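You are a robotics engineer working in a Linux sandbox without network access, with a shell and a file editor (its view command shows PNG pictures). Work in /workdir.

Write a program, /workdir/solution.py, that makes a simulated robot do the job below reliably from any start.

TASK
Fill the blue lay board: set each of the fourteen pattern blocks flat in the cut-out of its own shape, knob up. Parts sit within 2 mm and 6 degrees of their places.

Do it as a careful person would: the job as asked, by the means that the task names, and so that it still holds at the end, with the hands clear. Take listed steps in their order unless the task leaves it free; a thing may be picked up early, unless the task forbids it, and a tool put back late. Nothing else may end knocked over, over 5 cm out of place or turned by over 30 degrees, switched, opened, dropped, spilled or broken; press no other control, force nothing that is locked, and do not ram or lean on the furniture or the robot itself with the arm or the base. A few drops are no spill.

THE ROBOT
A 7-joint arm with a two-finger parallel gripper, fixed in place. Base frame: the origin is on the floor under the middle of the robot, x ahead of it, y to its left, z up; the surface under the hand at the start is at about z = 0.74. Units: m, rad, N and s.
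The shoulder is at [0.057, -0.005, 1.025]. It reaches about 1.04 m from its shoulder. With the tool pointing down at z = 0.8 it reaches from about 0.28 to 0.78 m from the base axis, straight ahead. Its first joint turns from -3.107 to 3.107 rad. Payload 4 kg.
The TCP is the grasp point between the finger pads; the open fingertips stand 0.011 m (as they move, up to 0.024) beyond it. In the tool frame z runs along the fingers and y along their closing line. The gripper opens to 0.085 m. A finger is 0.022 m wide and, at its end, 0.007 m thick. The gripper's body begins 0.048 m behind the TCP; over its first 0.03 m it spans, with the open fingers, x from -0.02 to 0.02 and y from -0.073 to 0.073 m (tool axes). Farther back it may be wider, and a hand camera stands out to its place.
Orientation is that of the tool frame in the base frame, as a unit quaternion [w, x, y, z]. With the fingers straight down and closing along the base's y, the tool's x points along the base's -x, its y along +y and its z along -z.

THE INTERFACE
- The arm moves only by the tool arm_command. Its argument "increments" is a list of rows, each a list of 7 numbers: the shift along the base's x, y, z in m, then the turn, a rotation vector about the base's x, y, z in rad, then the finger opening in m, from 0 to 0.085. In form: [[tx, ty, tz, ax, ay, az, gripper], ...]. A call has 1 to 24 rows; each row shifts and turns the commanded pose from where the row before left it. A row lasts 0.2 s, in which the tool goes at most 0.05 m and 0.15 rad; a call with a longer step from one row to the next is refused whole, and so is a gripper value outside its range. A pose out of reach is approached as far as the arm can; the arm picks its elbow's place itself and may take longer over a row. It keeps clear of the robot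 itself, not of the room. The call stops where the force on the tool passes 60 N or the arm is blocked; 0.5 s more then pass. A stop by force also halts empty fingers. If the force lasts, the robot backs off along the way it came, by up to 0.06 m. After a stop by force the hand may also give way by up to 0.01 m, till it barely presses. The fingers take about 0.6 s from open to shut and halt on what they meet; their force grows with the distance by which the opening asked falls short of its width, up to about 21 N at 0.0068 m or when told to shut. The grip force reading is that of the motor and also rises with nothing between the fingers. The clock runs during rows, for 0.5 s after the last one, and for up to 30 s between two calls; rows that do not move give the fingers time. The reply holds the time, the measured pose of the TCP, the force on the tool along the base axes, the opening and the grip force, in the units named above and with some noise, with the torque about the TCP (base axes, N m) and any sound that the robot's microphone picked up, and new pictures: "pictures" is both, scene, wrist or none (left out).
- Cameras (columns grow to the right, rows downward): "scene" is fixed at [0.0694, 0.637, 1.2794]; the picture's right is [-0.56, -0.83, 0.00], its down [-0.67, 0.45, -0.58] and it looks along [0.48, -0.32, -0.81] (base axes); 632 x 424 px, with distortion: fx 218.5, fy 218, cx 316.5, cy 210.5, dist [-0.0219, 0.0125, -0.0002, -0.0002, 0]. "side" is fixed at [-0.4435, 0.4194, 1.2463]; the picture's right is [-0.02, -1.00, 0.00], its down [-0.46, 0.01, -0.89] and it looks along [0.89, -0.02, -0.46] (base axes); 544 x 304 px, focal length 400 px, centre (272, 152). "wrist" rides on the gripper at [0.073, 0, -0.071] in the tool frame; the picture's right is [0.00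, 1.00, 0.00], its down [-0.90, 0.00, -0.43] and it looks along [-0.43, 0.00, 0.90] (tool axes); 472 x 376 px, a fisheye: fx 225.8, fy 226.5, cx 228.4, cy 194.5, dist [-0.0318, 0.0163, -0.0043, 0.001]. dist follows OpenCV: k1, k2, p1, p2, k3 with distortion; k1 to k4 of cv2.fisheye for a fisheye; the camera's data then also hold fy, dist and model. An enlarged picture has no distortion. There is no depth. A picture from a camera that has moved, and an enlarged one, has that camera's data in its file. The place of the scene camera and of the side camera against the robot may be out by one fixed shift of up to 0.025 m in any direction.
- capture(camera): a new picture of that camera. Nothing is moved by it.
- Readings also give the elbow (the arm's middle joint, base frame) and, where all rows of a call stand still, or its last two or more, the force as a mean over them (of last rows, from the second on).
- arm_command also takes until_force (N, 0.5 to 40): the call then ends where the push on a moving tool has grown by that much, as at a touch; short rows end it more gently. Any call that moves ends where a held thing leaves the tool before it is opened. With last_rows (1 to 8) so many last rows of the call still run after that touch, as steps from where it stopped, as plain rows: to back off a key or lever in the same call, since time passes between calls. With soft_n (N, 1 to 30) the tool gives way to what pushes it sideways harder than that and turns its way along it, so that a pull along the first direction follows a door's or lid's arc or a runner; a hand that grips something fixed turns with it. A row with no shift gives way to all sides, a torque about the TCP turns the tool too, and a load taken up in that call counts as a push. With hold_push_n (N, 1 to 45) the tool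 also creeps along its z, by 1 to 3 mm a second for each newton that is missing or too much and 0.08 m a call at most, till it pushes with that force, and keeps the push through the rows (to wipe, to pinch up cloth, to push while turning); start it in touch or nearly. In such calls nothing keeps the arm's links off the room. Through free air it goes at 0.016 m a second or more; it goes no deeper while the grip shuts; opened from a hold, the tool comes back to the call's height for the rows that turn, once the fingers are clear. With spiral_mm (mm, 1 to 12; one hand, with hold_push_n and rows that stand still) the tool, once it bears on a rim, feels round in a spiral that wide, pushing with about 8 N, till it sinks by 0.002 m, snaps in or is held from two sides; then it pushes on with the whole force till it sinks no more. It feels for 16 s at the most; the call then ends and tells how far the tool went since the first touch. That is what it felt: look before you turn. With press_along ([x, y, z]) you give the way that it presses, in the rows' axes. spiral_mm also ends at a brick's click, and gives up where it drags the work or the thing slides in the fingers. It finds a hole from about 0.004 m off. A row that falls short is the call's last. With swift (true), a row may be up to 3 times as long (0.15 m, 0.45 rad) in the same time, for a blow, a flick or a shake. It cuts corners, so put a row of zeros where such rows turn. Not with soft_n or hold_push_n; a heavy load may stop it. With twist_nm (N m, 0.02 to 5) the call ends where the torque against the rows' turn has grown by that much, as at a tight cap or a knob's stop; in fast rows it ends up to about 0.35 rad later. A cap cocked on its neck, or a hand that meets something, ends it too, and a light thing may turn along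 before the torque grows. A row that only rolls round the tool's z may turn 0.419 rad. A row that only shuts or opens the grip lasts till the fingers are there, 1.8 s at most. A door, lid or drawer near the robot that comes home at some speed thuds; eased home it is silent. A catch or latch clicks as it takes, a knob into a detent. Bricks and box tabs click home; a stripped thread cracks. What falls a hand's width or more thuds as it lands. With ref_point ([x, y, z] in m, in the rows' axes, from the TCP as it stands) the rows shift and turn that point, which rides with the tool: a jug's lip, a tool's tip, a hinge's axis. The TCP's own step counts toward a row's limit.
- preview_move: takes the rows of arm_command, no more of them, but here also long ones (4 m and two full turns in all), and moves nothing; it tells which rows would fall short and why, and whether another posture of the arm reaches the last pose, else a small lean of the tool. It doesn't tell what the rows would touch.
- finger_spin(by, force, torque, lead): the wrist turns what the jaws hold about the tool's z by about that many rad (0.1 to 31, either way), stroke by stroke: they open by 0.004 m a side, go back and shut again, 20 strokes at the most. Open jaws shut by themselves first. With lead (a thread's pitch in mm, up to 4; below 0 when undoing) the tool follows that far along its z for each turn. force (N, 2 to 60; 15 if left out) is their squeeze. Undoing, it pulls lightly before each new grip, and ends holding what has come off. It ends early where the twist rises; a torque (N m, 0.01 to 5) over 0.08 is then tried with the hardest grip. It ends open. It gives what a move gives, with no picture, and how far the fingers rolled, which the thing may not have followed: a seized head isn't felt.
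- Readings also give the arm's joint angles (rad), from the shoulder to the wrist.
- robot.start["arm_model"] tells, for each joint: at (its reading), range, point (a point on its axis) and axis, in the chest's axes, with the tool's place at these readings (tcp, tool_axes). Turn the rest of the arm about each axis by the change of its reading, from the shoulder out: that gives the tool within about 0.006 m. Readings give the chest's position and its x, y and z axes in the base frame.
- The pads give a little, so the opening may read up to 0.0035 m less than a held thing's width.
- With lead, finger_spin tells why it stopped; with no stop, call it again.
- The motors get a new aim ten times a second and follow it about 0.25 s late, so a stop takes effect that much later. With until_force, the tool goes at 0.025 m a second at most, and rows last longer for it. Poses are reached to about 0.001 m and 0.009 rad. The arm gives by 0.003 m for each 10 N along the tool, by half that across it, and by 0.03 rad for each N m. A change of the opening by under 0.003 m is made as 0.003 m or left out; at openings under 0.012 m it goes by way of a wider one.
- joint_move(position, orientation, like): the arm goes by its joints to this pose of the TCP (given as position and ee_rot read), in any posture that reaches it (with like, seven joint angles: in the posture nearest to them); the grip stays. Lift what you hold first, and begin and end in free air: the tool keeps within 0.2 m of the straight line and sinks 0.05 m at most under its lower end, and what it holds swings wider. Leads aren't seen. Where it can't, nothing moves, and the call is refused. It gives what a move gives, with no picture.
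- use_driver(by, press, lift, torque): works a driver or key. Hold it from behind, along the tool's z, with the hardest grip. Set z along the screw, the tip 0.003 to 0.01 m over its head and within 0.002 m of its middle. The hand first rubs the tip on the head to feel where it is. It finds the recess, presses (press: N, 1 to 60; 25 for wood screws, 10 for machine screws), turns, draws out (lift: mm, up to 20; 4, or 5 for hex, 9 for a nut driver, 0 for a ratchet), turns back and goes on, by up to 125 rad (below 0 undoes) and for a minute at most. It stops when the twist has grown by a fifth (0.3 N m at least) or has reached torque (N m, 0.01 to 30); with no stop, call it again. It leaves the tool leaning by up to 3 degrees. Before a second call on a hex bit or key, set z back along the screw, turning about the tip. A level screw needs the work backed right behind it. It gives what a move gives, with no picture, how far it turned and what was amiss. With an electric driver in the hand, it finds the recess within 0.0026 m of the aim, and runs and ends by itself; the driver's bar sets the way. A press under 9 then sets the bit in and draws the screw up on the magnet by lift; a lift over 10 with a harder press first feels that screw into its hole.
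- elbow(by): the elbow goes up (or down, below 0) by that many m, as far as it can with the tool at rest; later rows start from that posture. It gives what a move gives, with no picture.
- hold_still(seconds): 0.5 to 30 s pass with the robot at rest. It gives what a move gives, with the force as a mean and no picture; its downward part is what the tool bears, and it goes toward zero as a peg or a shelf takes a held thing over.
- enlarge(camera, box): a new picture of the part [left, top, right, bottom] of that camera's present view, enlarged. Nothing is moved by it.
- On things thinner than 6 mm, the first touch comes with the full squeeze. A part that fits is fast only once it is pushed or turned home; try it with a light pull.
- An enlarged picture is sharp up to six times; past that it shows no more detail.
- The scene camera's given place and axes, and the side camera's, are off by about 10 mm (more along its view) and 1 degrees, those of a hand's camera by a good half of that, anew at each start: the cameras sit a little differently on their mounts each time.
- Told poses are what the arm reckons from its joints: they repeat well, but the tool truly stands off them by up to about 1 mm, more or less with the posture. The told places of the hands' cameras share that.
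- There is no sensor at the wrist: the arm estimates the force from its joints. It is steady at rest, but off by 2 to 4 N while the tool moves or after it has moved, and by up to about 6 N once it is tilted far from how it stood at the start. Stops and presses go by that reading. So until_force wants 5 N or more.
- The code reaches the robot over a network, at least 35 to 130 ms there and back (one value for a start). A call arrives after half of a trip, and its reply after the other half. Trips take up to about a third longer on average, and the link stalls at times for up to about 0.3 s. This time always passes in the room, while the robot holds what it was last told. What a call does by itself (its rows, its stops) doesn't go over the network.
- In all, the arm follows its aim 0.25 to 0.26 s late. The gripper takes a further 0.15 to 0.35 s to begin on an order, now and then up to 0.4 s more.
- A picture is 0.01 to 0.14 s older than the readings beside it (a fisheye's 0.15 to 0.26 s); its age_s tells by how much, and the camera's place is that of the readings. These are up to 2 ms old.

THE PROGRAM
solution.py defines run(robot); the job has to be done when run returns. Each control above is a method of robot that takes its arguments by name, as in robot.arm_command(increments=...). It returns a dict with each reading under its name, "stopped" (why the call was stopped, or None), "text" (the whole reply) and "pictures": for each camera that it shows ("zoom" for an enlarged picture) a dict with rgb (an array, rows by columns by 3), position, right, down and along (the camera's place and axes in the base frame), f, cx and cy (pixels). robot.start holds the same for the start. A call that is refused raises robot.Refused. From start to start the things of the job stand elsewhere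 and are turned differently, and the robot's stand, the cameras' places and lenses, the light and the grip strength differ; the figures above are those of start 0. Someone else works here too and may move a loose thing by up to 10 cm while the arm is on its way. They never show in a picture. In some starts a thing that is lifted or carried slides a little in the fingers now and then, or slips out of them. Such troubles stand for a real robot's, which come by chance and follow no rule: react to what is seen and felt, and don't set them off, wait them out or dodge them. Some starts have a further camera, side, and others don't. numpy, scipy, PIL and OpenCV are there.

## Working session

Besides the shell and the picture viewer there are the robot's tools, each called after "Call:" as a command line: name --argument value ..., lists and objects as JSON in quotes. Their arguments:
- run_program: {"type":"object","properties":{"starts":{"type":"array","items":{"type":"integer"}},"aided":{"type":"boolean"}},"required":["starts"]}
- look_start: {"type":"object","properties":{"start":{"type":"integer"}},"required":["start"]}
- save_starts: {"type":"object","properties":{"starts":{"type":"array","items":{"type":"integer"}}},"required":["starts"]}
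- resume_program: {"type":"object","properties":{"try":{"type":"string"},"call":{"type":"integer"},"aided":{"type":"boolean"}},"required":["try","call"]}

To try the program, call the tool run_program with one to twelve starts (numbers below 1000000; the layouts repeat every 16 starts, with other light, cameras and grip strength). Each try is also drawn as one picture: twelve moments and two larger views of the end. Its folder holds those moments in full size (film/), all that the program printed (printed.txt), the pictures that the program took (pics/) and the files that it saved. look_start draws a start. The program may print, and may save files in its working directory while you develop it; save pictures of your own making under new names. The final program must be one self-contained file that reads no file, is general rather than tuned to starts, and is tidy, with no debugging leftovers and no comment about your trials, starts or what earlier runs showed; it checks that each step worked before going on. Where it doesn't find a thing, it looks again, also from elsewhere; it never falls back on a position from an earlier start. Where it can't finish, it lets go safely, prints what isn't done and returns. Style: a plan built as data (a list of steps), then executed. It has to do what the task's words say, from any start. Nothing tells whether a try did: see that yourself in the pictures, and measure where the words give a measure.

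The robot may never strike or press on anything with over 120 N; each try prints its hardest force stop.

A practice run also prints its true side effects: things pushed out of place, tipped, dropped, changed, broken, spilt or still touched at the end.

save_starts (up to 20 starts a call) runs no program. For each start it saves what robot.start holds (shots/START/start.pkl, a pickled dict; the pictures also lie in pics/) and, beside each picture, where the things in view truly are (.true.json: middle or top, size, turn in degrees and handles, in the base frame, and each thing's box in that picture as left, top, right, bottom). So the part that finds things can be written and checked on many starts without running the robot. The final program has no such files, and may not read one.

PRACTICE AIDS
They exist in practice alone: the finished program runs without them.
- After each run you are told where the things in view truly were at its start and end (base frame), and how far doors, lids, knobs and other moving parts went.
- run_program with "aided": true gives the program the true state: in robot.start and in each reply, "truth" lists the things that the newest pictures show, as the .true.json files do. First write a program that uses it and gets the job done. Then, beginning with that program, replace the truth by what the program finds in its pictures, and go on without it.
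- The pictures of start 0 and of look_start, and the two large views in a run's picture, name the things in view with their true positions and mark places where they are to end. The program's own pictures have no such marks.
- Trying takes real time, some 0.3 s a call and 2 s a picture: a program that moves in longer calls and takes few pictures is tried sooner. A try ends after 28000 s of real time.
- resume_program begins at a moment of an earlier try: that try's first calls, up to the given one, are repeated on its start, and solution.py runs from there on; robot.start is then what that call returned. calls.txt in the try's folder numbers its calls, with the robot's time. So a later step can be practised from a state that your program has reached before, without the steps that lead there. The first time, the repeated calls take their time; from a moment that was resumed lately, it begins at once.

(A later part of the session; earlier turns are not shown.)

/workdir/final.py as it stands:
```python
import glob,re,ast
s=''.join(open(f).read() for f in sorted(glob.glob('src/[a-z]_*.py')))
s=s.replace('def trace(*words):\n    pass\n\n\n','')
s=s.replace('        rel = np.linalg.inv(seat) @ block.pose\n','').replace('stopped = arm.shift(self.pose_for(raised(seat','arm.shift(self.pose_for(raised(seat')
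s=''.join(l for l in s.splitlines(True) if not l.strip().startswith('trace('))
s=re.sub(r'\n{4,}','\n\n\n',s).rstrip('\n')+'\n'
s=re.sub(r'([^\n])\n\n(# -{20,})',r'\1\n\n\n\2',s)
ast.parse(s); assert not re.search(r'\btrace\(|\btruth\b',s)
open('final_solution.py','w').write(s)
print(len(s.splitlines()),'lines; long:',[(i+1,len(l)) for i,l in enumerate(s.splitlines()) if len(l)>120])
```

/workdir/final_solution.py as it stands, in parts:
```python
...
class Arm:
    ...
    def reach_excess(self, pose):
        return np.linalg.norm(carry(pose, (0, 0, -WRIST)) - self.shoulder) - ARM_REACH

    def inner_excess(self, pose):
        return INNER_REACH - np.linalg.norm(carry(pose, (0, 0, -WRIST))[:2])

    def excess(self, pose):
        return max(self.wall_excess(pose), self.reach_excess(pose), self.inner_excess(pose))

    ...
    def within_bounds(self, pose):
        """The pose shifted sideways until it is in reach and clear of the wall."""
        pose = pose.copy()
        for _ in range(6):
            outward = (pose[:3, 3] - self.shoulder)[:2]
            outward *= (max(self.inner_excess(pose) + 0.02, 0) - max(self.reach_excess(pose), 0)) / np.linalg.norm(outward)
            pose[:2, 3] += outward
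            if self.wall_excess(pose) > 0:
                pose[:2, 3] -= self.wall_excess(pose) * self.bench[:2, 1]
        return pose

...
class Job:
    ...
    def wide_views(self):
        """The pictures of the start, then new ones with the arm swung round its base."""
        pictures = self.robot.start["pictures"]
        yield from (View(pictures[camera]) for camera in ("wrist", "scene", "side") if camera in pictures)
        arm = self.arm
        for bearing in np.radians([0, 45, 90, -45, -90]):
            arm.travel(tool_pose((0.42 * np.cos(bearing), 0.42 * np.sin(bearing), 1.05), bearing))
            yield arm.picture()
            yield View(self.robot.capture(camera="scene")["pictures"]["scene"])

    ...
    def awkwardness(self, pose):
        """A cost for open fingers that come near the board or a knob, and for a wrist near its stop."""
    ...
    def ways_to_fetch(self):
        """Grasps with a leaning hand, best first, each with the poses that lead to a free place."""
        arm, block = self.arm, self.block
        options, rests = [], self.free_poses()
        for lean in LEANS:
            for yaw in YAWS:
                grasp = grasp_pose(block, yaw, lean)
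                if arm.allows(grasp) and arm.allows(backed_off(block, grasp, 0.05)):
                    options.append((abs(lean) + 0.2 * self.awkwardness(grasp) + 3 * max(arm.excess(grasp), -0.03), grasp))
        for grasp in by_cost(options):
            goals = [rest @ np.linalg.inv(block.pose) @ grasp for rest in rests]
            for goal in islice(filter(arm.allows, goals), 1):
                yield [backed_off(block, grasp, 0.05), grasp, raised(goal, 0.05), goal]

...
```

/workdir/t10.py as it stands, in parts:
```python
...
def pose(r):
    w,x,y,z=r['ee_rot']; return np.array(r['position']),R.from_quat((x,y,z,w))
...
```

```bash
cd /workdir && python3 - <<'E'
p='src/f_arm.py'; s=open(p).read()
s=s.replace('''            outward *= (max(self.inner_excess(pose) + 0.02, 0) - max(self.reach_excess(pose), 0)) / np.linalg.norm(outward)
            pose[:2, 3] += outward
''','''            way = max(self.inner_excess(pose) + 0.02, 0) - max(self.reach_excess(pose), 0)
            pose[:2, 3] += way * outward / np.linalg.norm(outward)
''')
open(p,'w').write(s)
p='src/g_job.py'; s=open(p).read()
s=s.replace('''                    options.append((abs(lean) + 0.2 * self.awkwardness(grasp) + 3 * max(arm.excess(grasp), -0.03), grasp))
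''','''                    cost = abs(lean) + 0.2 * self.awkwardness(grasp) + 3 * max(arm.excess(grasp), -0.03)
                    options.append((cost, grasp))
''')
s=s.replace('"""The pictures of the start, then new ones with the arm swung round its base."""','"""The first pictures, then new ones with the arm swung round its base."""')
open(p,'w').write(s)
E
python3 final.py; sed -n '/^# -* the job/,$p' final_solution.py | sed -n '1,60p;330,700p'
```

```text
1500 lines; long: []
# ---------------------------------------------------------------- the job

LOOK_Z = 0.855          # TCP height for a close look
SURVEY_Z = 0.930        # and for one over the bench
OPEN = 0.085
APPROACH_OPENING = 0.028
RELEASE_OPENING = 0.022
HOVER = 0.002           # of a block's underside over the board, for lining up
TOUCH = 8.0             # N
TOPPLED_HEIGHT = 0.022  # of a narrow block that lies on its side
MAX_FAILURES = 8        # with one block
YAWS = np.arange(24) * np.pi / 12
LEANS = np.radians([0, -10, 10, -15, 15, -20, 20, -25, 25, -30, 30, 35, 40, 45])
BOARD_SLACK = np.array([0.0015, 0.0015, 0.0007, 0.003, 0.003, 0.006])
FLUSH = np.array([0.002, 0.002, 0.0001, 0.001, 0.001, 0.05])


def touching_pose(point, depth, yaw, lean):
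    """The tool, its axis through a point, with a corner of its fingertips `depth` below that point."""
    reach = (depth - FINGER_HALF_WIDTH * abs(np.sin(lean))) / np.cos(lean)
    return tool_pose(point, yaw, lean) @ frame((0, 0, reach - FINGERTIP))


def grasp_pose(block, yaw, lean):
    """The tool on the knob, the fingertips just clear of the block's top."""
    return block.pose @ touching_pose((*block.cutout.knob, 0.013), 0.0105, yaw - heading(block.pose), lean)


def backed_off(block, pose, distance):
    """A pose shifted along the block's knob."""
    return frame(distance * block.pose[:3, 2]) @ pose


def askew_planes(place):
    """Planes in which a block may lie that rests on an edge or on other blocks."""
    tilts = np.vstack([(0, 0), ring(0.21, 6), ring(0.42, 12), ring(0.63, 16)])
    return [frame((*place, LYING_Z + height), turn((*lean, 0)))
            for height in np.arange(0.004, 0.045, 0.008) for lean in tilts]


class Job:
    """What is known of the scene, and the steps that plans are made of."""

    def __init__(self, robot):
        self.robot, self.arm = robot, Arm(robot)
        self.cutouts, self.tiles = [], []
        self.board = None           # the board's frame when it was read
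        self.moved = np.eye(4)      # how it has moved since
        self.nearby = np.eye(4)     # the same, as last seen round the cut-out at hand
        self.litter = []            # places of loose things on the bench
        self.spots = []             # those of them that are still to be visited
        self.hints = []             # places where a block was left or lost
        self.balked = []            # grasps in which the fingers met something
        self.toppled = None         # the place of a block that lies on its side
        self.block = None           # the block being dealt with
        self.grasp = None           # how it is to be taken
        self.hold = None            # its pose in the tool frame while it is held
        self.searches = 0           # since the last block was found
        self.inspected = False

        """Choose the grasp; a block in an awkward place is first moved to a free one."""
        way = self.arm.first_reachable(self.ways_to_seat())
        if way is None:
            way = self.arm.first_reachable(self.ways_to_fetch())
            if way is None:
                raise Trouble("a block is out of reach")
            self.grasp = way[1]
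            self.pick()
            self.set_down(way[3] @ self.hold)
            self.identify(self.block.pose[:2, 3])
            way = self.arm.first_reachable(self.ways_to_seat())
        if way is None:
            raise Trouble("a block is out of reach")
        self.grasp = way[1]

    def pick(self):
        """Look once more from close by, then take the block by its knob and lift it."""
        arm, block, cutout = self.arm, self.block, self.block.cutout
        arm.opening = APPROACH_OPENING
        arm.travel(arm.aloft(backed_off(block, self.grasp, 0.05)))
        view = arm.close_up(carry(block.pose, ring(cutout.radius + 0.012)))
        grasp = self.grasp
        if view.sees(block.edge).mean() > 0.4:
            seen = fit_block(view, cutout, block.pose, LYING if block.pose[2, 3] < LYING_Z + 0.002 else IN_HAND)
            if seen.score < 0.7:
                raise Trouble("a block was moved")
            grasp = frame(carry(seen.pose, cutout.knob) - carry(block.pose, cutout.knob)) @ grasp
            block.pose = seen.pose
        if arm.shift(backed_off(block, grasp, 0.022), until_force=12) or arm.shift(grasp, 0.005, until_force=10):
            self.balked.append(grasp)
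            raise Trouble("the fingers met something on their way down")
        self.close_on_knob(block.pose[:2, 3])
        self.note_hold(block.pose)
        arm.rise()

    def close_on_knob(self, place):
        self.arm.grip(0.0)
        if not 0.009 < self.arm.width < 0.016:
            raise Trouble("the fingers did not close on a knob")
        self.litter = [other for other in self.litter if np.linalg.norm(other - place) > 0.03]

    def note_hold(self, pose):
        self.hold = np.linalg.inv(self.arm.pose) @ pose
        self.arm.load = carry(self.hold, at_height(self.block.cutout.edge[::8], -THICKNESS))

    def pose_for(self, goal):
        """The tool pose that brings the held block to a goal."""
        return goal @ np.linalg.inv(self.hold)

    def set_down(self, goal):
        """Carry the block to a pose on the bench and leave it there."""
        arm = self.arm
        arm.travel(arm.aloft(self.pose_for(goal)))
        arm.shift(self.pose_for(raised(goal, -0.001)), 0.005, until_force=TOUCH)
        self.block.pose = arm.pose @ self.hold
        self.let_go()
        self.litter.append(self.block.pose[:2, 3])

    def let_go(self):
        arm = self.arm
        self.hold, arm.load = None, np.zeros((0, 3))
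        for _ in range(3):
            arm.grip(max(RELEASE_OPENING, arm.width + 0.008) if arm.width < 0.07 else OPEN)
            if arm.width > arm.opening - 0.004:
                break
        arm.rise()

    def ways_to_right(self, root):
        """Series of poses that take a toppled block's knob leaning back and set it down leaning forward."""
        arm = self.arm
        goals = [touching_pose((*place, BENCH_Z), 0, yaw, np.radians(50))
                 for place in self.free_places(root[:2, 3], 0.05) for yaw in YAWS]
        goals = by_cost((abs(arm.roll_at(goal)) + 20 * max(arm.excess(goal), -0.08), goal)
                        for goal in goals if arm.allows(raised(goal, 0.005)))
        for lean in np.radians([-15, 0]):
            point = carry(root, (0.003 + FINGER_HALF_WIDTH / np.cos(lean), 0))
            grasp = touching_pose(point, TOPPLED_HEIGHT, heading(root) + np.pi, lean)
            above = grasp @ frame((0, 0, -0.055))
            if arm.allows(raised(grasp, 0.005)) and arm.allows(above):
                yield from ([above, grasp, raised(goal, 0.07), goal] for goal in goals[:30:3])

    def set_upright(self):
        """Take a block that lies on its side to the bench, and tip it back onto its base there."""
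        arm, place, self.toppled = self.arm, self.toppled, None
        level = TOPPLED_HEIGHT + (BOARD_Z - RECESS if self.on_board(place) else BENCH_Z)
        points = at_height(place + ring(0.05), level)
        arm.opening = RELEASE_OPENING
        self.look_at(points, LOOK_Z)
        root = find_toppled(arm.close_up(points), place, level)
        way = None if root is None else arm.first_reachable(self.ways_to_right(root))
        if way is None:
            raise Trouble("a block on its side cannot be taken")
        above, grasp, over, goal = way
        arm.travel(above)
        if arm.shift(grasp @ frame((0, 0, -0.012)), 0.005, until_force=TOUCH):
            raise Trouble("the fingers met something on their way down")
        arm.shift(grasp @ frame((0, 0, 0.002)), 0.002, until_force=TOUCH)
        self.close_on_knob(place)
        arm.load = at_height(rectangle((0.025, 0.05)), FINGERTIP + 0.008)
        arm.rise()
        arm.travel(arm.aloft(over))
        arm.shift(goal, 0.004, until_force=TOUCH)
        self.let_go()
        self.litter.append(goal[:2, 3])

    # ----- seating it

    def bring_over(self):
        self.nearby = self.moved
        self.arm.travel(self.arm.aloft(self.pose_for(self.moved @ self.block.cutout.seat)))

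    def measure(self):
        """The held block's pose and that of its seat, from one picture."""
        arm, cutout = self.arm, self.block.cutout
        guess = arm.pose @ self.hold
        view = arm.close_up(np.vstack([carry(guess, 1.2 * cutout.edge), carry(self.nearby @ cutout.seat, ring(0.055))]))
        block = fit_block(view, cutout, guess, IN_HAND)
        if block.score < 0.85:  # it may have slid in the fingers
            planes = [arm.pose @ frame((0, 0, sink), turn((0, pitch, 0))) @ self.hold
                      for sink in (-0.004, 0, 0.004, 0.008) for pitch in np.arange(-3, 4) * 0.13]
            others = match_block(view, planes, [cutout], ANYHOW, np.arange(-9, 10) * np.pi / 36, 0.02)
            block = max([block] + [other for other in others if self.fits_hand(other)], key=lambda block: block.score)
        if block.score < 0.6:
            raise Trouble("a block is no longer in the hand as it was")
        self.note_hold(block.pose)
        self.fit_board(view, [block])
        seat = self.nearby @ cutout.seat
        return block.pose, seat

    def fits_hand(self, block):
        """Whether a block's knob would be between the fingers."""
        middle = carry(np.linalg.inv(self.arm.pose) @ block.pose, (*block.cutout.knob, KNOB_HEIGHT / 2))
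        return np.all(np.abs(middle - (0, 0, 0.02)) < (0.015, 0.004, 0.015))

    def insert(self):
        """Line the block up just over its cut-out and lower it in; again if it catches on the rim."""
        arm, cutout = self.arm, self.block.cutout
        pose, seat = self.measure()
        for tolerance in np.linspace(0.0012, 0.0022, 6):
            for _ in range(4):
                goal = self.pose_for(raised(seat, RECESS + HOVER))
                if arm.wall_excess(goal) > 0 or arm.shift(goal, 0.005, until_force=12):
                    raise Trouble("something is in the way over a cut-out")
                pose, seat = self.measure()
                if cutout.misfit(pose, seat) < PLAY:
                    break
            arm.shift(self.pose_for(raised(seat, -0.001)), 0.002, until_force=TOUCH)
            pose, seat = self.measure()
            if cutout.proud(pose, seat) < tolerance:
                return
            arm.shift(raised(arm.pose, RECESS + HOVER), 0.005)
        raise Trouble("a block does not go into its cut-out")

    def judge(self, view, cutout):
        """Whether a picture shows a block lying flat in its cut-out; notes just where."""
        cutout.rest = None
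        block = fit_block(view, cutout, self.nearby @ cutout.seat, IN_HAND * (1, 1, 2, 3, 3, 1))
        self.fit_board(view, [block])
        seat = self.nearby @ cutout.seat
        if block.score > 0.7 and cutout.misfit(block.pose, seat) < 0.002 and cutout.proud(block.pose, seat) < 0.002:
            rest = np.linalg.inv(self.nearby) @ fit_block(view, cutout, seat, FLUSH, (0.0015, 0.0005)).pose
            cutout.rest = flat(rest[:2, 3], SEATED_Z, heading(rest))
        return cutout.rest is not None

    def check(self):
        """See that the block stayed in when the fingers left it."""
        cutout = self.block.cutout
        self.inspected = False
        view = self.arm.close_up(carry(self.nearby @ cutout.seat, ring(max(cutout.radius + 0.015, 0.06))))
        if not self.judge(view, cutout):
            self.block.pose = self.nearby @ cutout.seat
            raise Trouble("a block does not lie flat in its cut-out")
        self.block = None

    def inspect(self):
        """Look at every block on the board once more."""
        self.searches += 1
        self.arm.opening = APPROACH_OPENING
        for numbers, points in self.tiles:
            self.nearby = self.moved
            self.look_at(carry(self.moved, points), LOOK_Z + 0.01)
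            view = self.arm.close_up(carry(self.moved, points))
            for cutout in (self.cutouts[number] for number in numbers):
                if cutout.rest is not None and not self.judge(view, cutout):
                    cutout.failures += 1
                    self.hints.append((self.moved @ cutout.seat)[:2, 3])
        self.inspected = True

    # ----- when a step fails

    def put_aside(self):
        """Put a block that is still held on a free part of the bench."""
        arm = self.arm
        if self.holding and self.block is not None:
            arm.rise()
            goals = [self.pose_for(rest) for rest in self.free_poses()]
            way = arm.first_reachable([arm.aloft(goal), goal] for goal in goals if arm.allows(goal))
            if way is None:
                raise Trouble("there is no way to a free place")
            self.set_down(way[1] @ self.hold)

    def put_down(self):
        """Lower a block that is still held onto whatever is under it."""
        arm = self.arm
        if self.holding:
            height = carry(arm.pose, arm.load)[:, 2].min() - BENCH_Z
            arm.shift(raised(arm.pose, -height), 0.005, until_force=TOUCH)

    def start_over(self):
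        """Get the hand empty and aloft; the bench is then searched afresh."""
        arm, block, self.block = self.arm, self.block, None
        if block is not None:
            block.cutout.failures += 1
            self.hints.append((block.pose if self.hold is None else arm.pose @ self.hold)[:2, 3])
            self.spots = []
        if arm.opening < RELEASE_OPENING:
            self.let_go()
        arm.rise()

    def park(self):
        arm = self.arm
        arm.rise()
        arm.opening = OPEN
        pose = arm.within_bounds(raised(arm.pose, max(SURVEY_Z + 0.03 - arm.pose[2, 3], 0)))
        arm.travel(pose)


# ---------------------------------------------------------------- the plan

MAX_PLANS = 120
MAX_SEARCHES = 4        # in a row that turn up nothing


@dataclass
class Step:
    action: Callable
    arguments: tuple = ()


def make_plan(job):
    """The steps that are left, as far as they can be told from what is known now."""
    may_search = job.searches < MAX_SEARCHES
    if not job.cutouts:
        return [Step(job.find_board), Step(job.read_board), Step(job.survey)] if may_search else []
    if job.toppled is not None:
        return [Step(job.set_upright)]
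    if job.wanted and job.spots:
        return [step for spot in job.spots[:len(job.wanted)] for step in (
            Step(job.identify, (spot,)),
            Step(job.bring_near),
            Step(job.pick),
            Step(job.bring_over),
            Step(job.insert),
            Step(job.let_go),
            Step(job.check))]
    if job.wanted and may_search:
        return [Step(job.follow_board), Step(job.survey)]
    if not job.inspected and job.searches < MAX_SEARCHES + 2:
        return [Step(job.follow_board), Step(job.inspect)]
    return []


def execute(robot, plan):
    """Run the steps until one fails; returns whether all of them worked."""
    for step in plan:
        try:
            step.action(*step.arguments)
        except (Trouble, robot.Refused, ValueError, IndexError, cv2.error) as trouble:
            print(f"{step.action.__name__}: {trouble}")
            return False
    return True


def run(robot):
    job = Job(robot)
    for _ in range(MAX_PLANS):
        plan = make_plan(job)
        if not plan:
            break
        if not execute(robot, plan):
            for remedy in (job.put_aside, job.put_down, job.start_over):
                execute(robot, [Step(remedy)])
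    execute(robot, [Step(job.park)])
    if not job.cutouts:
        print("Not done: the board could not be read, and no block was moved.")
    elif job.missing:
        places = [np.round((job.moved @ cutout.seat)[:2, 3], 3).tolist() for cutout in job.missing]
        print(f"Not done: no block lies flat in the cut-outs at {places}.")
    else:
        print(f"All {BLOCK_COUNT} blocks lie in their cut-outs.")
```

```bash
cd /workdir && python3 final.py && cp final_solution.py solution.py && wc -l solution.py && grep -n "trace\|dbg\|pickle\|open(" solution.py | head; python3 -c "import ast;ast.parse(open('solution.py').read())"; ls runs
```

```text
1500 lines; long: []
1500 solution.py
373:def trace_rim(view, outline, reach):
394:            outlines.append(trace_rim(view, Outline(view.on_level(edge, BOARD_Z)), 0.0005))
451:    """An outline traced again in the sharpest picture that holds it whole."""
456:                outline = trace_rim(view, outline, reach) or outline
002_start1
003_start1
003_start12
004_start2
004_start6
004_start7
005_start1
006_start1
007_start11
007_start7
007_start9
008_start0
008_start2
008_start3
008_start4
008_start5
008_start6
009_start10
009_start12
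009_start13
009_start14
009_start15
009_start5
009_start8
010_start0
010_start13
011_start3
012_start3
013_start10
```

```bash
cd /workdir && sed -n 1,520p solution.py
```

```text
"""Fill the lay board with its fourteen pattern blocks.

The board is read from several sides, which gives the outline of each cut-out
and the true mount of the hand camera.  Each loose block is then matched to an
outline, taken by its knob, lined up over its cut-out with block and board in
one picture, lowered in and checked.  Units: m, rad, N.
"""
from dataclasses import dataclass
from itertools import islice
from typing import Callable

import cv2
import numpy as np
from scipy import fft, ndimage
from scipy.optimize import least_squares
from scipy.spatial import cKDTree
from scipy.spatial.transform import Rotation

# The bench and the parts.
BLOCK_COUNT = 14
BENCH_Z = 0.740
BENCH_HALF = np.array([0.60, 0.225])    # along and across; a wall runs behind it
BOARD_HALF = np.array([0.166, 0.119])   # the board lies in the middle of the bench
BOARD_Z = BENCH_Z + 0.018
RECESS = 0.004                          # depth of a cut-out
THICKNESS = 0.006                       # of a block, without its knob
PLAY = 0.0008                           # between a block and the rim of its cut-out
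SEAM = 0.0028                           # from that rim to the line printed on the block
KNOB_RADIUS = 0.0065
KNOB_HEIGHT = 0.020
LYING_Z = BENCH_Z + THICKNESS           # top face of a block on the bench
SEATED_Z = BOARD_Z - RECESS + THICKNESS  # and of one in its cut-out


# ---------------------------------------------------------------- geometry

def turn(vector):
    return Rotation.from_rotvec(vector).as_matrix()


def frame(position=(0, 0, 0), rotation=np.eye(3)):
    pose = np.eye(4)
    pose[:3, :3], pose[:3, 3] = rotation, position
    return pose


def nudge(step):
    """The pose for a shift and a rotation vector, six numbers."""
    return frame(step[:3], turn(step[3:]))


def flat(xy, z, yaw=0.0):
    return frame((xy[0], xy[1], z), turn((0, 0, yaw)))


def raised(pose, height):
    return frame((0, 0, height)) @ pose


def carry(pose, points):
    """Points given in a frame, in the frame's parent; 2-d points lie at z = 0."""
    points = np.asarray(points, float)
    return points @ pose[:3, :points.shape[-1]].T + pose[:3, 3]


def at_height(xy, z):
    xy = np.asarray(xy, float)
    return np.concatenate([xy, np.full(xy.shape[:-1] + (1,), z)], axis=-1)


def heading(pose):
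    return np.arctan2(pose[1, 0], pose[0, 0])


def tilt(pose):
    return np.arccos(min(abs(pose[2, 2]), 1.0))


def wrap(angle):
    return (angle + np.pi) % (2 * np.pi) - np.pi


def ring(radius, count=16):
    angles = np.arange(count) * 2 * np.pi / count
    return radius * np.c_[np.cos(angles), np.sin(angles)]


def rectangle(half):
    return np.array([(1, 1), (1, -1), (-1, -1), (-1, 1)]) * half


def area_and_middle(points):
    """Signed area and centroid of a polygon."""
    here = points[:, :2]
    there = np.roll(here, -1, axis=0)
    cross = here[:, 0] * there[:, 1] - there[:, 0] * here[:, 1]
    return cross.sum() / 2, cross @ (here + there) / (3 * cross.sum())


class Outline:
    """A closed curve: evenly spaced points with their outward normals."""

    def __init__(self, points, spacing=0.0005):
        points = points[:, :2] if area_and_middle(points)[0] > 0 else points[::-1, :2]
        loop = np.vstack([points, points[:1]])
        run = np.r_[0, np.cumsum(np.linalg.norm(np.diff(loop, axis=0), axis=1))]
        marks = np.linspace(0, run[-1], int(run[-1] / spacing), endpoint=False)
        self.points = np.c_[np.interp(marks, run, loop[:, 0]), np.interp(marks, run, loop[:, 1])]
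        along = ndimage.gaussian_filter1d(self.points, 1.6, axis=0, order=1, mode="wrap")
        self.normals = np.c_[along[:, 1], -along[:, 0]] / np.linalg.norm(along, axis=1)[:, None]
        self.area, self.middle = area_and_middle(self.points)

    def inset(self, depth):
        """Points and normals of the curve that much further in, corners left out."""
        points = self.points - depth * self.normals
        bend = np.sum(np.roll(self.normals, 2, axis=0) * np.roll(self.normals, -2, axis=0), axis=1)
        keep = (bend > np.cos(0.3)) & (cKDTree(self.points).query(points)[0] > depth - 0.0001)
        return points[keep], self.normals[keep]


def by_cost(options):
    """The things of (cost, thing) pairs, cheapest first."""
    return [thing for _, thing in sorted(options, key=lambda option: option[0])]


def spread_out(places, gap, kept=()):
    """The places `kept`, and of the others those that lie more than `gap` from all before."""
    kept = list(kept)
    for place in places:
        if all(np.linalg.norm(place - other) > gap for other in kept):
            kept.append(place)
    return kept


# ---------------------------------------------------------------- pictures

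def tint_of_grey(rgb):
    """A camera's colour cast, from what is nearly grey in its picture."""
    pixels = rgb[::4, ::4].reshape(-1, 3).astype(np.float32)
    top, low = pixels.max(axis=1), pixels.min(axis=1)
    pixels = pixels[(top > 45) & (top < 250) & (low > 0.76 * top)]
    if len(pixels) < 500:
        return np.ones(3, np.float32)
    return np.median(pixels / pixels.mean(axis=1, keepdims=True), axis=0)


class View:
    """A picture, freed of its colour cast, with its camera; `mount` corrects the told pose."""

    def __init__(self, picture, mount=np.eye(4), tint=None):
        axes = np.c_[picture["right"], picture["down"], picture["along"]]
        self.told = frame(picture["position"], Rotation.from_matrix(axes).as_matrix())
        self.pose = self.told @ mount
        self.tint = tint_of_grey(picture["rgb"]) if tint is None else tint
        self.rgb = picture["rgb"] / self.tint
        self.size = np.array(self.rgb.shape[1::-1])
        self.focal = np.array([picture["f"], picture.get("fy", picture["f"])])
        self.centre = np.array([picture["cx"], picture["cy"]]) - 0.5
        self.model, self.dist = picture.get("model"), picture.get("dist")
        self.covered = np.zeros(self.rgb.shape[:2], np.uint8)   # pixels to be ignored

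    def project(self, points, pose=None):
        """Pixels of points in the base frame."""
        pose = self.pose if pose is None else pose
        rays = (points - pose[:3, 3]) @ pose[:3, :3]
        side, depth = rays[..., :2], rays[..., 2:]
        if self.model == "fisheye":
            radius = np.maximum(np.linalg.norm(side, axis=-1, keepdims=True), 1e-9)
            angle = np.arctan2(radius, depth)
            plane = side / radius * angle * np.polyval(np.r_[self.dist[::-1], 1], angle ** 2)
        else:
            plane = side / np.maximum(depth, 1e-3)
            if self.model == "radial":
                square = np.sum(plane ** 2, axis=-1, keepdims=True)
                plane = plane * (1 + self.dist[0] * square + self.dist[1] * square ** 2)
        return plane * self.focal + self.centre

    def on_level(self, pixels, z):
        """Where the rays of pixels of an undistorted picture meet the height z."""
        rays = at_height((pixels - self.centre) / self.focal, 1.0) @ self.pose[:3, :3].T
        return self.pose[:3, 3] + rays * (z - self.pose[2, 3]) / rays[:, 2:]

    def shows(self, pixels, border=2):
        return np.all((pixels > border) & (pixels < self.size - 1 - border), axis=-1)

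    def mask(self, polygons):
        """The pixels that polygons, given in the base frame, cover."""
        mask = np.zeros_like(self.covered)
        for polygon in polygons:
            cv2.fillPoly(mask, [np.round(np.clip(self.project(polygon), -1e4, 1e4)).astype(np.int32)], 1)
        return mask

    def sees(self, points, hidden=0):
        """Which points lie in the picture, outside what is covered and a further mask."""
        pixels = self.project(points)
        free = self.shows(pixels, 6)
        columns, rows = np.round(pixels[free]).astype(int).T
        free[free] = cv2.dilate(self.covered | hidden, np.ones((7, 7)))[rows, columns] == 0
        return free

    def sample(self, image, points):
        """An image of this view at a 2-d array of points; zero outside it."""
        pixels = np.clip(self.project(points), -1e4, 1e4).astype(np.float32)
        return cv2.remap(image, pixels[..., 0], pixels[..., 1], cv2.INTER_LINEAR)

    def colours(self, points):
        return self.sample(self.rgb, points)


class Patch:
    """A square of a plane, as a grid of points."""

    def __init__(self, pose, cells, pitch):
        self.pose, self.cells, self.pitch = pose, cells, pitch
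        ticks = (np.arange(cells) - cells // 2) * pitch
        self.points = carry(pose, np.stack(np.meshgrid(ticks, ticks), axis=-1))

    def local(self, cell):
        return (np.asarray(cell, float) - self.cells // 2) * self.pitch

    def draw(self, polygon):
        """How much of each cell a polygon, given in the plane's frame, covers."""
        mask = np.zeros((self.cells, self.cells), np.uint8)
        corners = np.round((polygon / self.pitch + self.cells // 2) * 16).astype(np.int32)
        return cv2.fillPoly(mask, [corners], 255, cv2.LINE_8, 4) / np.float32(255)


def channels(rgb):
    return rgb[..., 0], rgb[..., 1], rgb[..., 2], rgb.sum(axis=-1) + 20


def is_blue(rgb):
    red, _, blue, total = channels(rgb)
    return blue - red > 0.08 * total


def is_red(rgb):
    red, green, blue, total = channels(rgb)
    return (red - green > 0.18 * total) & (green - blue < 0.08 * total)


def is_pale_wood(rgb):
    red, green, blue, total = channels(rgb)
    hue = np.interp(green, (215, 250), (0.05, 0.025))   # colours fade towards white
    return (green - blue > hue * total) & (green - blue > 1.15 * (red - green)) & (total > 110)


def is_dark_wood(rgb):
    red, green, blue, total = channels(rgb)
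    return (red - green > 0.06 * total) & (red - green > 1.1 * (green - blue)) & ~is_red(rgb)


def is_tan_wood(rgb):
    """The colour of a block's sides and underside, between those of its top and its knob."""
    red, green, blue, total = channels(rgb)
    return (red - blue > 0.1 * total) & (np.abs((red - green) - 0.455 * (red - blue)) < 0.065 * (red - blue))


def summit(scores, allowed=None):
    """For each row, the place of its highest score, to a fraction of a step."""
    ranked = scores if allowed is None else np.where(allowed, scores, -np.inf)
    best = np.clip(ranked.argmax(axis=1), 1, scores.shape[1] - 2)
    rows = np.arange(len(scores))
    before, here, after = (scores[rows, best + k] for k in (-1, 0, 1))
    bend = np.minimum(before - 2 * here + after, -1e-9)
    return best, best + np.clip(0.5 * (before - after) / bend, -1, 1)


def profiles(view, points, normals, up, reach, margin):
    """Colours across a curve, in steps of a third of a pixel.

    They span `reach` (m) and `margin` pixels more to each side.  Also returns
    the length of a step at each point and the number of the middle step.
    """
    here = view.project(points)
    across = view.project(points + 1e-4 * normals) - here
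    sideways = np.cross(normals, up)
    along = view.project(points + 1e-4 * sideways) - here
    density = 1e4 * np.abs(across[:, 0] * along[:, 1] - across[:, 1] * along[:, 0]) \
        / np.linalg.norm(along, axis=1)
    step = 1 / (3 * np.maximum(density, 300))
    half = int(reach / np.median(step)) + 3 * margin
    lines = points[:, None] + normals[:, None] * np.outer(step, np.arange(-half, half + 1))[..., None]
    colours = sum(view.colours(lines + (k * step)[:, None, None] * sideways[:, None]) for k in (-3, 0, 3))
    return colours / 3, step, half


def find_rim(view, points, normals, up, reach):
    """How far along its normal each point lies from the edge of the board's blue."""
    colours, step, half = profiles(view, points, normals, up, reach, 5)
    slope = ndimage.gaussian_filter1d(colours[..., 2] - colours[..., 0], 2.2, axis=1, order=1)
    red, _, blue, total = channels(colours)
    allowed = np.roll(is_blue(colours), -9, axis=1) & np.roll(red - blue > 0.05 * total, 9, axis=1)
    allowed[:, :9] = allowed[:, -9:] = False
    best, place = summit(slope, allowed)
    rows = np.arange(len(points))
    found = allowed[rows, best] & (slope[rows, best] > 1.5) & (np.abs(place - best) < 0.9)
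    return (place - half) * step, found


def find_seam(view, points, normals, up, reach):
    """How far along its normal each point lies from a thin dark line on pale wood."""
    colours, step, half = profiles(view, points, normals, up, reach, 4)
    light = ndimage.gaussian_filter1d(colours.sum(axis=-1), 1.5, axis=1) + 20
    wood = is_pale_wood(colours)
    inner, outer = np.roll(light, 8, axis=1), np.roll(light, -8, axis=1)
    low, high = np.minimum(inner, outer), np.maximum(inner, outer)
    allowed = np.roll(wood, 8, axis=1) & np.roll(wood, -8, axis=1) & (light < 0.975 * low) & (low > 0.8 * high)
    allowed[:, :8] = allowed[:, -8:] = False
    best, place = summit((inner + outer) / (2 * light), allowed)
    found = allowed[np.arange(len(points)), best] & (np.abs(place - best) < 0.9)
    return (place - half) * step, found


def fit_curves(view, pose, curves, slack, reaches):
    """Move `pose` until curves, given in its frame, lie on what the picture shows.

    Each curve is (points, normals, finder).  `slack` is how far the pose may be
    off: three shifts and three turns in its frame.  Returns the pose and which
    points were seen where it puts them.
    """
    points, normals = (np.vstack([curve[part] for curve in curves]) for part in (0, 1))
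    step, seen = np.zeros(6), np.zeros(len(points), bool)
    for reach in reaches:
        guess = pose @ nudge(step)
        up = guess[:3, 2]
        offset, found = np.hstack([finder(view, carry(guess, part), ways @ guess[:3, :2].T, up, reach)
                                   for part, ways, finder in curves])
        found = found > 0
        if found.sum() < 20:
            return guess, np.zeros(len(points), bool)
        places, ways = carry(guess, points[found]), normals[found] @ guess[:3, :2].T
        wanted = view.project(places + offset[found, None] * ways)
        along = view.project(places + 1e-4 * np.cross(up, ways)) - view.project(places)
        across = np.c_[along[:, 1], -along[:, 0]] / np.linalg.norm(along, axis=1)[:, None]
        scale = max(0.3, 0.3 * reach * view.focal[0] / np.linalg.norm(guess[:3, 3] - view.pose[:3, 3]))

        def misses(step):
            return np.sum((view.project(carry(pose @ nudge(step), points[found])) - wanted) * across, axis=1)

        def costs(step):    # neighbouring points err alike, so each counts for little
            miss = misses(step)
            return np.r_[0.3 * np.sign(miss) * np.sqrt(np.log1p((miss / scale) ** 2)), step / slack]

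        step = least_squares(costs, step, x_scale=1e-3, method="lm", max_nfev=150).x
        seen = found.copy()
        seen[found] = np.abs(misses(step)) < 0.9
    return pose @ nudge(step), seen


# ---------------------------------------------------------------- the board

def spot_board(view):
    """The board's frame (y away from the robot), roughly, or None."""
    patch = Patch(flat((0.4, 0.0), BOARD_Z), 600, 0.003)
    colours = view.colours(patch.points)
    red, blue = is_red(colours), is_blue(colours)
    mask = cv2.morphologyEx((red | blue).astype(np.uint8), cv2.MORPH_CLOSE, np.ones((5, 5)))
    mask = ndimage.binary_fill_holes(mask).astype(np.uint8)
    count, labels = cv2.connectedComponents(cv2.morphologyEx(mask, cv2.MORPH_OPEN, np.ones((5, 5))))
    for label in range(1, count):
        region = labels == label
        if (red | is_pale_wood(colours))[region].mean() < 0.25 or blue[region].mean() < 0.03:
            continue
        middle, sides, angle = cv2.minAreaRect(patch.points[region][:, :2].astype(np.float32))
        if np.all(np.abs(np.sort(sides)[::-1] / (2 * BOARD_HALF) - 1) < 0.25):
            yaw = np.radians(angle) + (np.pi / 2 if sides[0] < sides[1] else 0)
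            away = np.dot(middle, (-np.sin(yaw), np.cos(yaw))) > 0
            return flat(middle, BOARD_Z, yaw if away else yaw + np.pi)
    return None


def trace_rim(view, outline, reach):
    """An outline on the board's top, moved onto the rim that the picture shows."""
    points, normals = at_height(outline.points, BOARD_Z), at_height(outline.normals, 0)
    offset, found = find_rim(view, points, normals, (0, 0, 1), reach)
    if found.mean() < 0.8:
        return None
    return Outline((outline.points + offset[:, None] * outline.normals)[found])


def find_cutouts(view):
    """Outlines of the empty cut-outs that an undistorted picture shows whole."""
    colours = cv2.GaussianBlur(view.rgb, (0, 0), 0.7)
    blue, red = colours[..., 2] > colours[..., 0], is_red(colours)
    count, labels = cv2.connectedComponents((~blue).astype(np.uint8), connectivity=4)
    outlines = []
    for label in np.flatnonzero(np.bincount(labels.ravel())[1:] > 100) + 1:
        region = labels == label
        edge = max(cv2.findContours(region.astype(np.uint8), cv2.RETR_EXTERNAL,
                                    cv2.CHAIN_APPROX_NONE)[0], key=len)[:, 0].astype(float)
        if red[region].mean() > 0.4 and view.shows(edge, 4).all():
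            edge = ndimage.gaussian_filter1d(edge, 1.2, axis=0, mode="wrap")
            outlines.append(trace_rim(view, Outline(view.on_level(edge, BOARD_Z)), 0.0005))
    return [outline for outline in outlines if outline and 4e-4 < outline.area < 0.01]


def pair_up(points, reference):
    """For each point, the number of its counterpart in a shifted copy of the set."""
    tree = cKDTree(reference)
    shifts = (reference[None] - points[:, None]).reshape(-1, 2)
    shift = min(shifts, key=lambda s: np.minimum(tree.query(points + s)[0], 0.015).sum())
    return tree.query(points + shift)[1]


def calibrate(views):
    """The camera's mount error from views of the whole board from several sides.

    Each view's pose is corrected too, as the arm stands a little off its
    readings.  Returns the mount and the remaining error in pixels.
    """
    count, give = len(views), np.array([0.0007] * 3 + [0.0015] * 3)
    unknown = None
    for _ in range(2):
        middles = [np.array([outline.middle for outline in find_cutouts(view)]) for view in views]
        if unknown is None:
            reference = max(middles, key=len)
            unknown = np.r_[np.zeros(6 + 6 * count), reference.ravel()]
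        numbers = [pair_up(points, reference) for points in middles]
        pixels = [view.project(at_height(points, BOARD_Z)) for view, points in zip(views, middles)]

        def costs(unknown):
            mount, sways = unknown[:6], unknown[6:6 + 6 * count].reshape(count, 6)
            places = at_height(unknown[6 + 6 * count:].reshape(-1, 2), BOARD_Z)
            misses = [view.project(places[number], view.told @ nudge(mount + sway)) - seen
                      for view, sway, number, seen in zip(views, sways, numbers, pixels)]
            return np.r_[np.vstack(misses).ravel() / 0.08, (sways / give).ravel(), mount / 0.015]

        unknown = least_squares(costs, unknown, x_scale=1e-3, loss="soft_l1", f_scale=3).x
        for view, sway in zip(views, unknown[6:6 + 6 * count].reshape(count, 6)):
            view.pose = view.told @ nudge(unknown[:6] + sway)
    error = 0.08 * np.sqrt(np.mean(costs(unknown)[:-6 - 6 * count] ** 2))
    return nudge(unknown[:6]), error


def tiles(outlines):
    """Groups of neighbouring outlines, each small enough for one sharp picture: (numbers, points)."""
    groups = []
    for number in np.argsort([-outline.area for outline in outlines]):
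        points = (outlines[number].points + 0.006 * outlines[number].normals)[::6]
        sizes = [cv2.minEnclosingCircle(np.vstack([others, points]).astype(np.float32))[1] for _, others in groups]
        if sizes and min(sizes) < 0.085:
            numbers, others = groups.pop(np.argmin(sizes))
            groups.append((numbers + [number], np.vstack([others, points])))
        else:
            groups.append(([number], points))
    return [(numbers, at_height(points, BOARD_Z)) for numbers, points in groups]


def sharpen(outline, views):
    """An outline traced again in the sharpest picture that holds it whole."""
    points = at_height(outline.points, BOARD_Z)
    for view in sorted(views, key=lambda view: -view.focal[0]):
        if view.shows(view.project(points), 7).all():
            for reach in (0.001, 0.0003):
                outline = trace_rim(view, outline, reach) or outline
            break
    return outline


# ---------------------------------------------------------------- the blocks

# How far a block may be off a guess: three shifts and three turns.
LYING = np.array([0.004, 0.004, 0.001, 0.003, 0.003, 0.1])
IN_HAND = np.array([0.003, 0.003, 0.002, 0.015, 0.015, 0.1])
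ANYHOW = np.array([0.005, 0.005, 0.008, 0.15, 0.15, 0.1])


class Cutout:
    """A cut-out and the block that fits it; the block's frame lies on its top face."""

    def __init__(self, outline):
        self.rim, self.rim_normals = (part[::2] for part in outline.inset(0))
        shape = Outline(outline.points - outline.middle)
        self.seam, self.seam_normals = shape.inset(SEAM)
        self.edge = shape.inset(PLAY)[0]
        self.radius = np.linalg.norm(self.edge, axis=1).max()
        self.seat = flat(outline.middle, SEATED_Z)
        self.knob = None    # its foot, in the block's frame
        self.rest = None    # the block's pose once it is in
        self.failures = 0

    def misfit(self, pose, seat):
        """How far the block's edge is from its place at most, seen from above."""
        return np.linalg.norm(carry(np.linalg.inv(seat) @ pose, self.edge)[:, :2] - self.edge, axis=1).max()

    def proud(self, pose, seat):
        """How far the block's edge stands above its place at most."""
        return carry(np.linalg.inv(seat) @ pose, self.edge)[:, 2].max()

    def knob_slices(self, pose, margin=0.0):
        """Circles that make up the knob of the block at a pose."""
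        return [carry(pose, at_height(self.knob + ring(KNOB_RADIUS + margin), z))
                for z in np.linspace(0, KNOB_HEIGHT, 6)]

    def pattern(self, patch, yaw):
        """What the block, turned by yaw in the middle of a patch, looks like to `cues`."""
        inside = patch.draw(carry(flat((0, 0), 0, yaw), self.edge[::3])[:, :2])
        around = cv2.dilate(inside, np.ones((7, 7))) - inside
        border = inside - cv2.erode(inside, np.ones((7, 7)))
        line = np.zeros_like(inside)
        columns, rows = np.round(carry(flat((0, 0), 0, yaw), self.seam)[:, :2] / patch.pitch).astype(int).T
        line[rows + patch.cells // 2, columns + patch.cells // 2] = 1
        return np.array([(inside / inside.sum() + border / border.sum() - around / around.sum()) / 4,
                         line / line.sum()])


@dataclass
class Block:
    """A block as seen: the cut-out of its shape, its pose and the share of its seam found."""
    cutout: Cutout
    pose: np.ndarray
    score: float

    @property
    def edge(self):
        return carry(self.pose, self.cutout.edge)


def cues(view):
```

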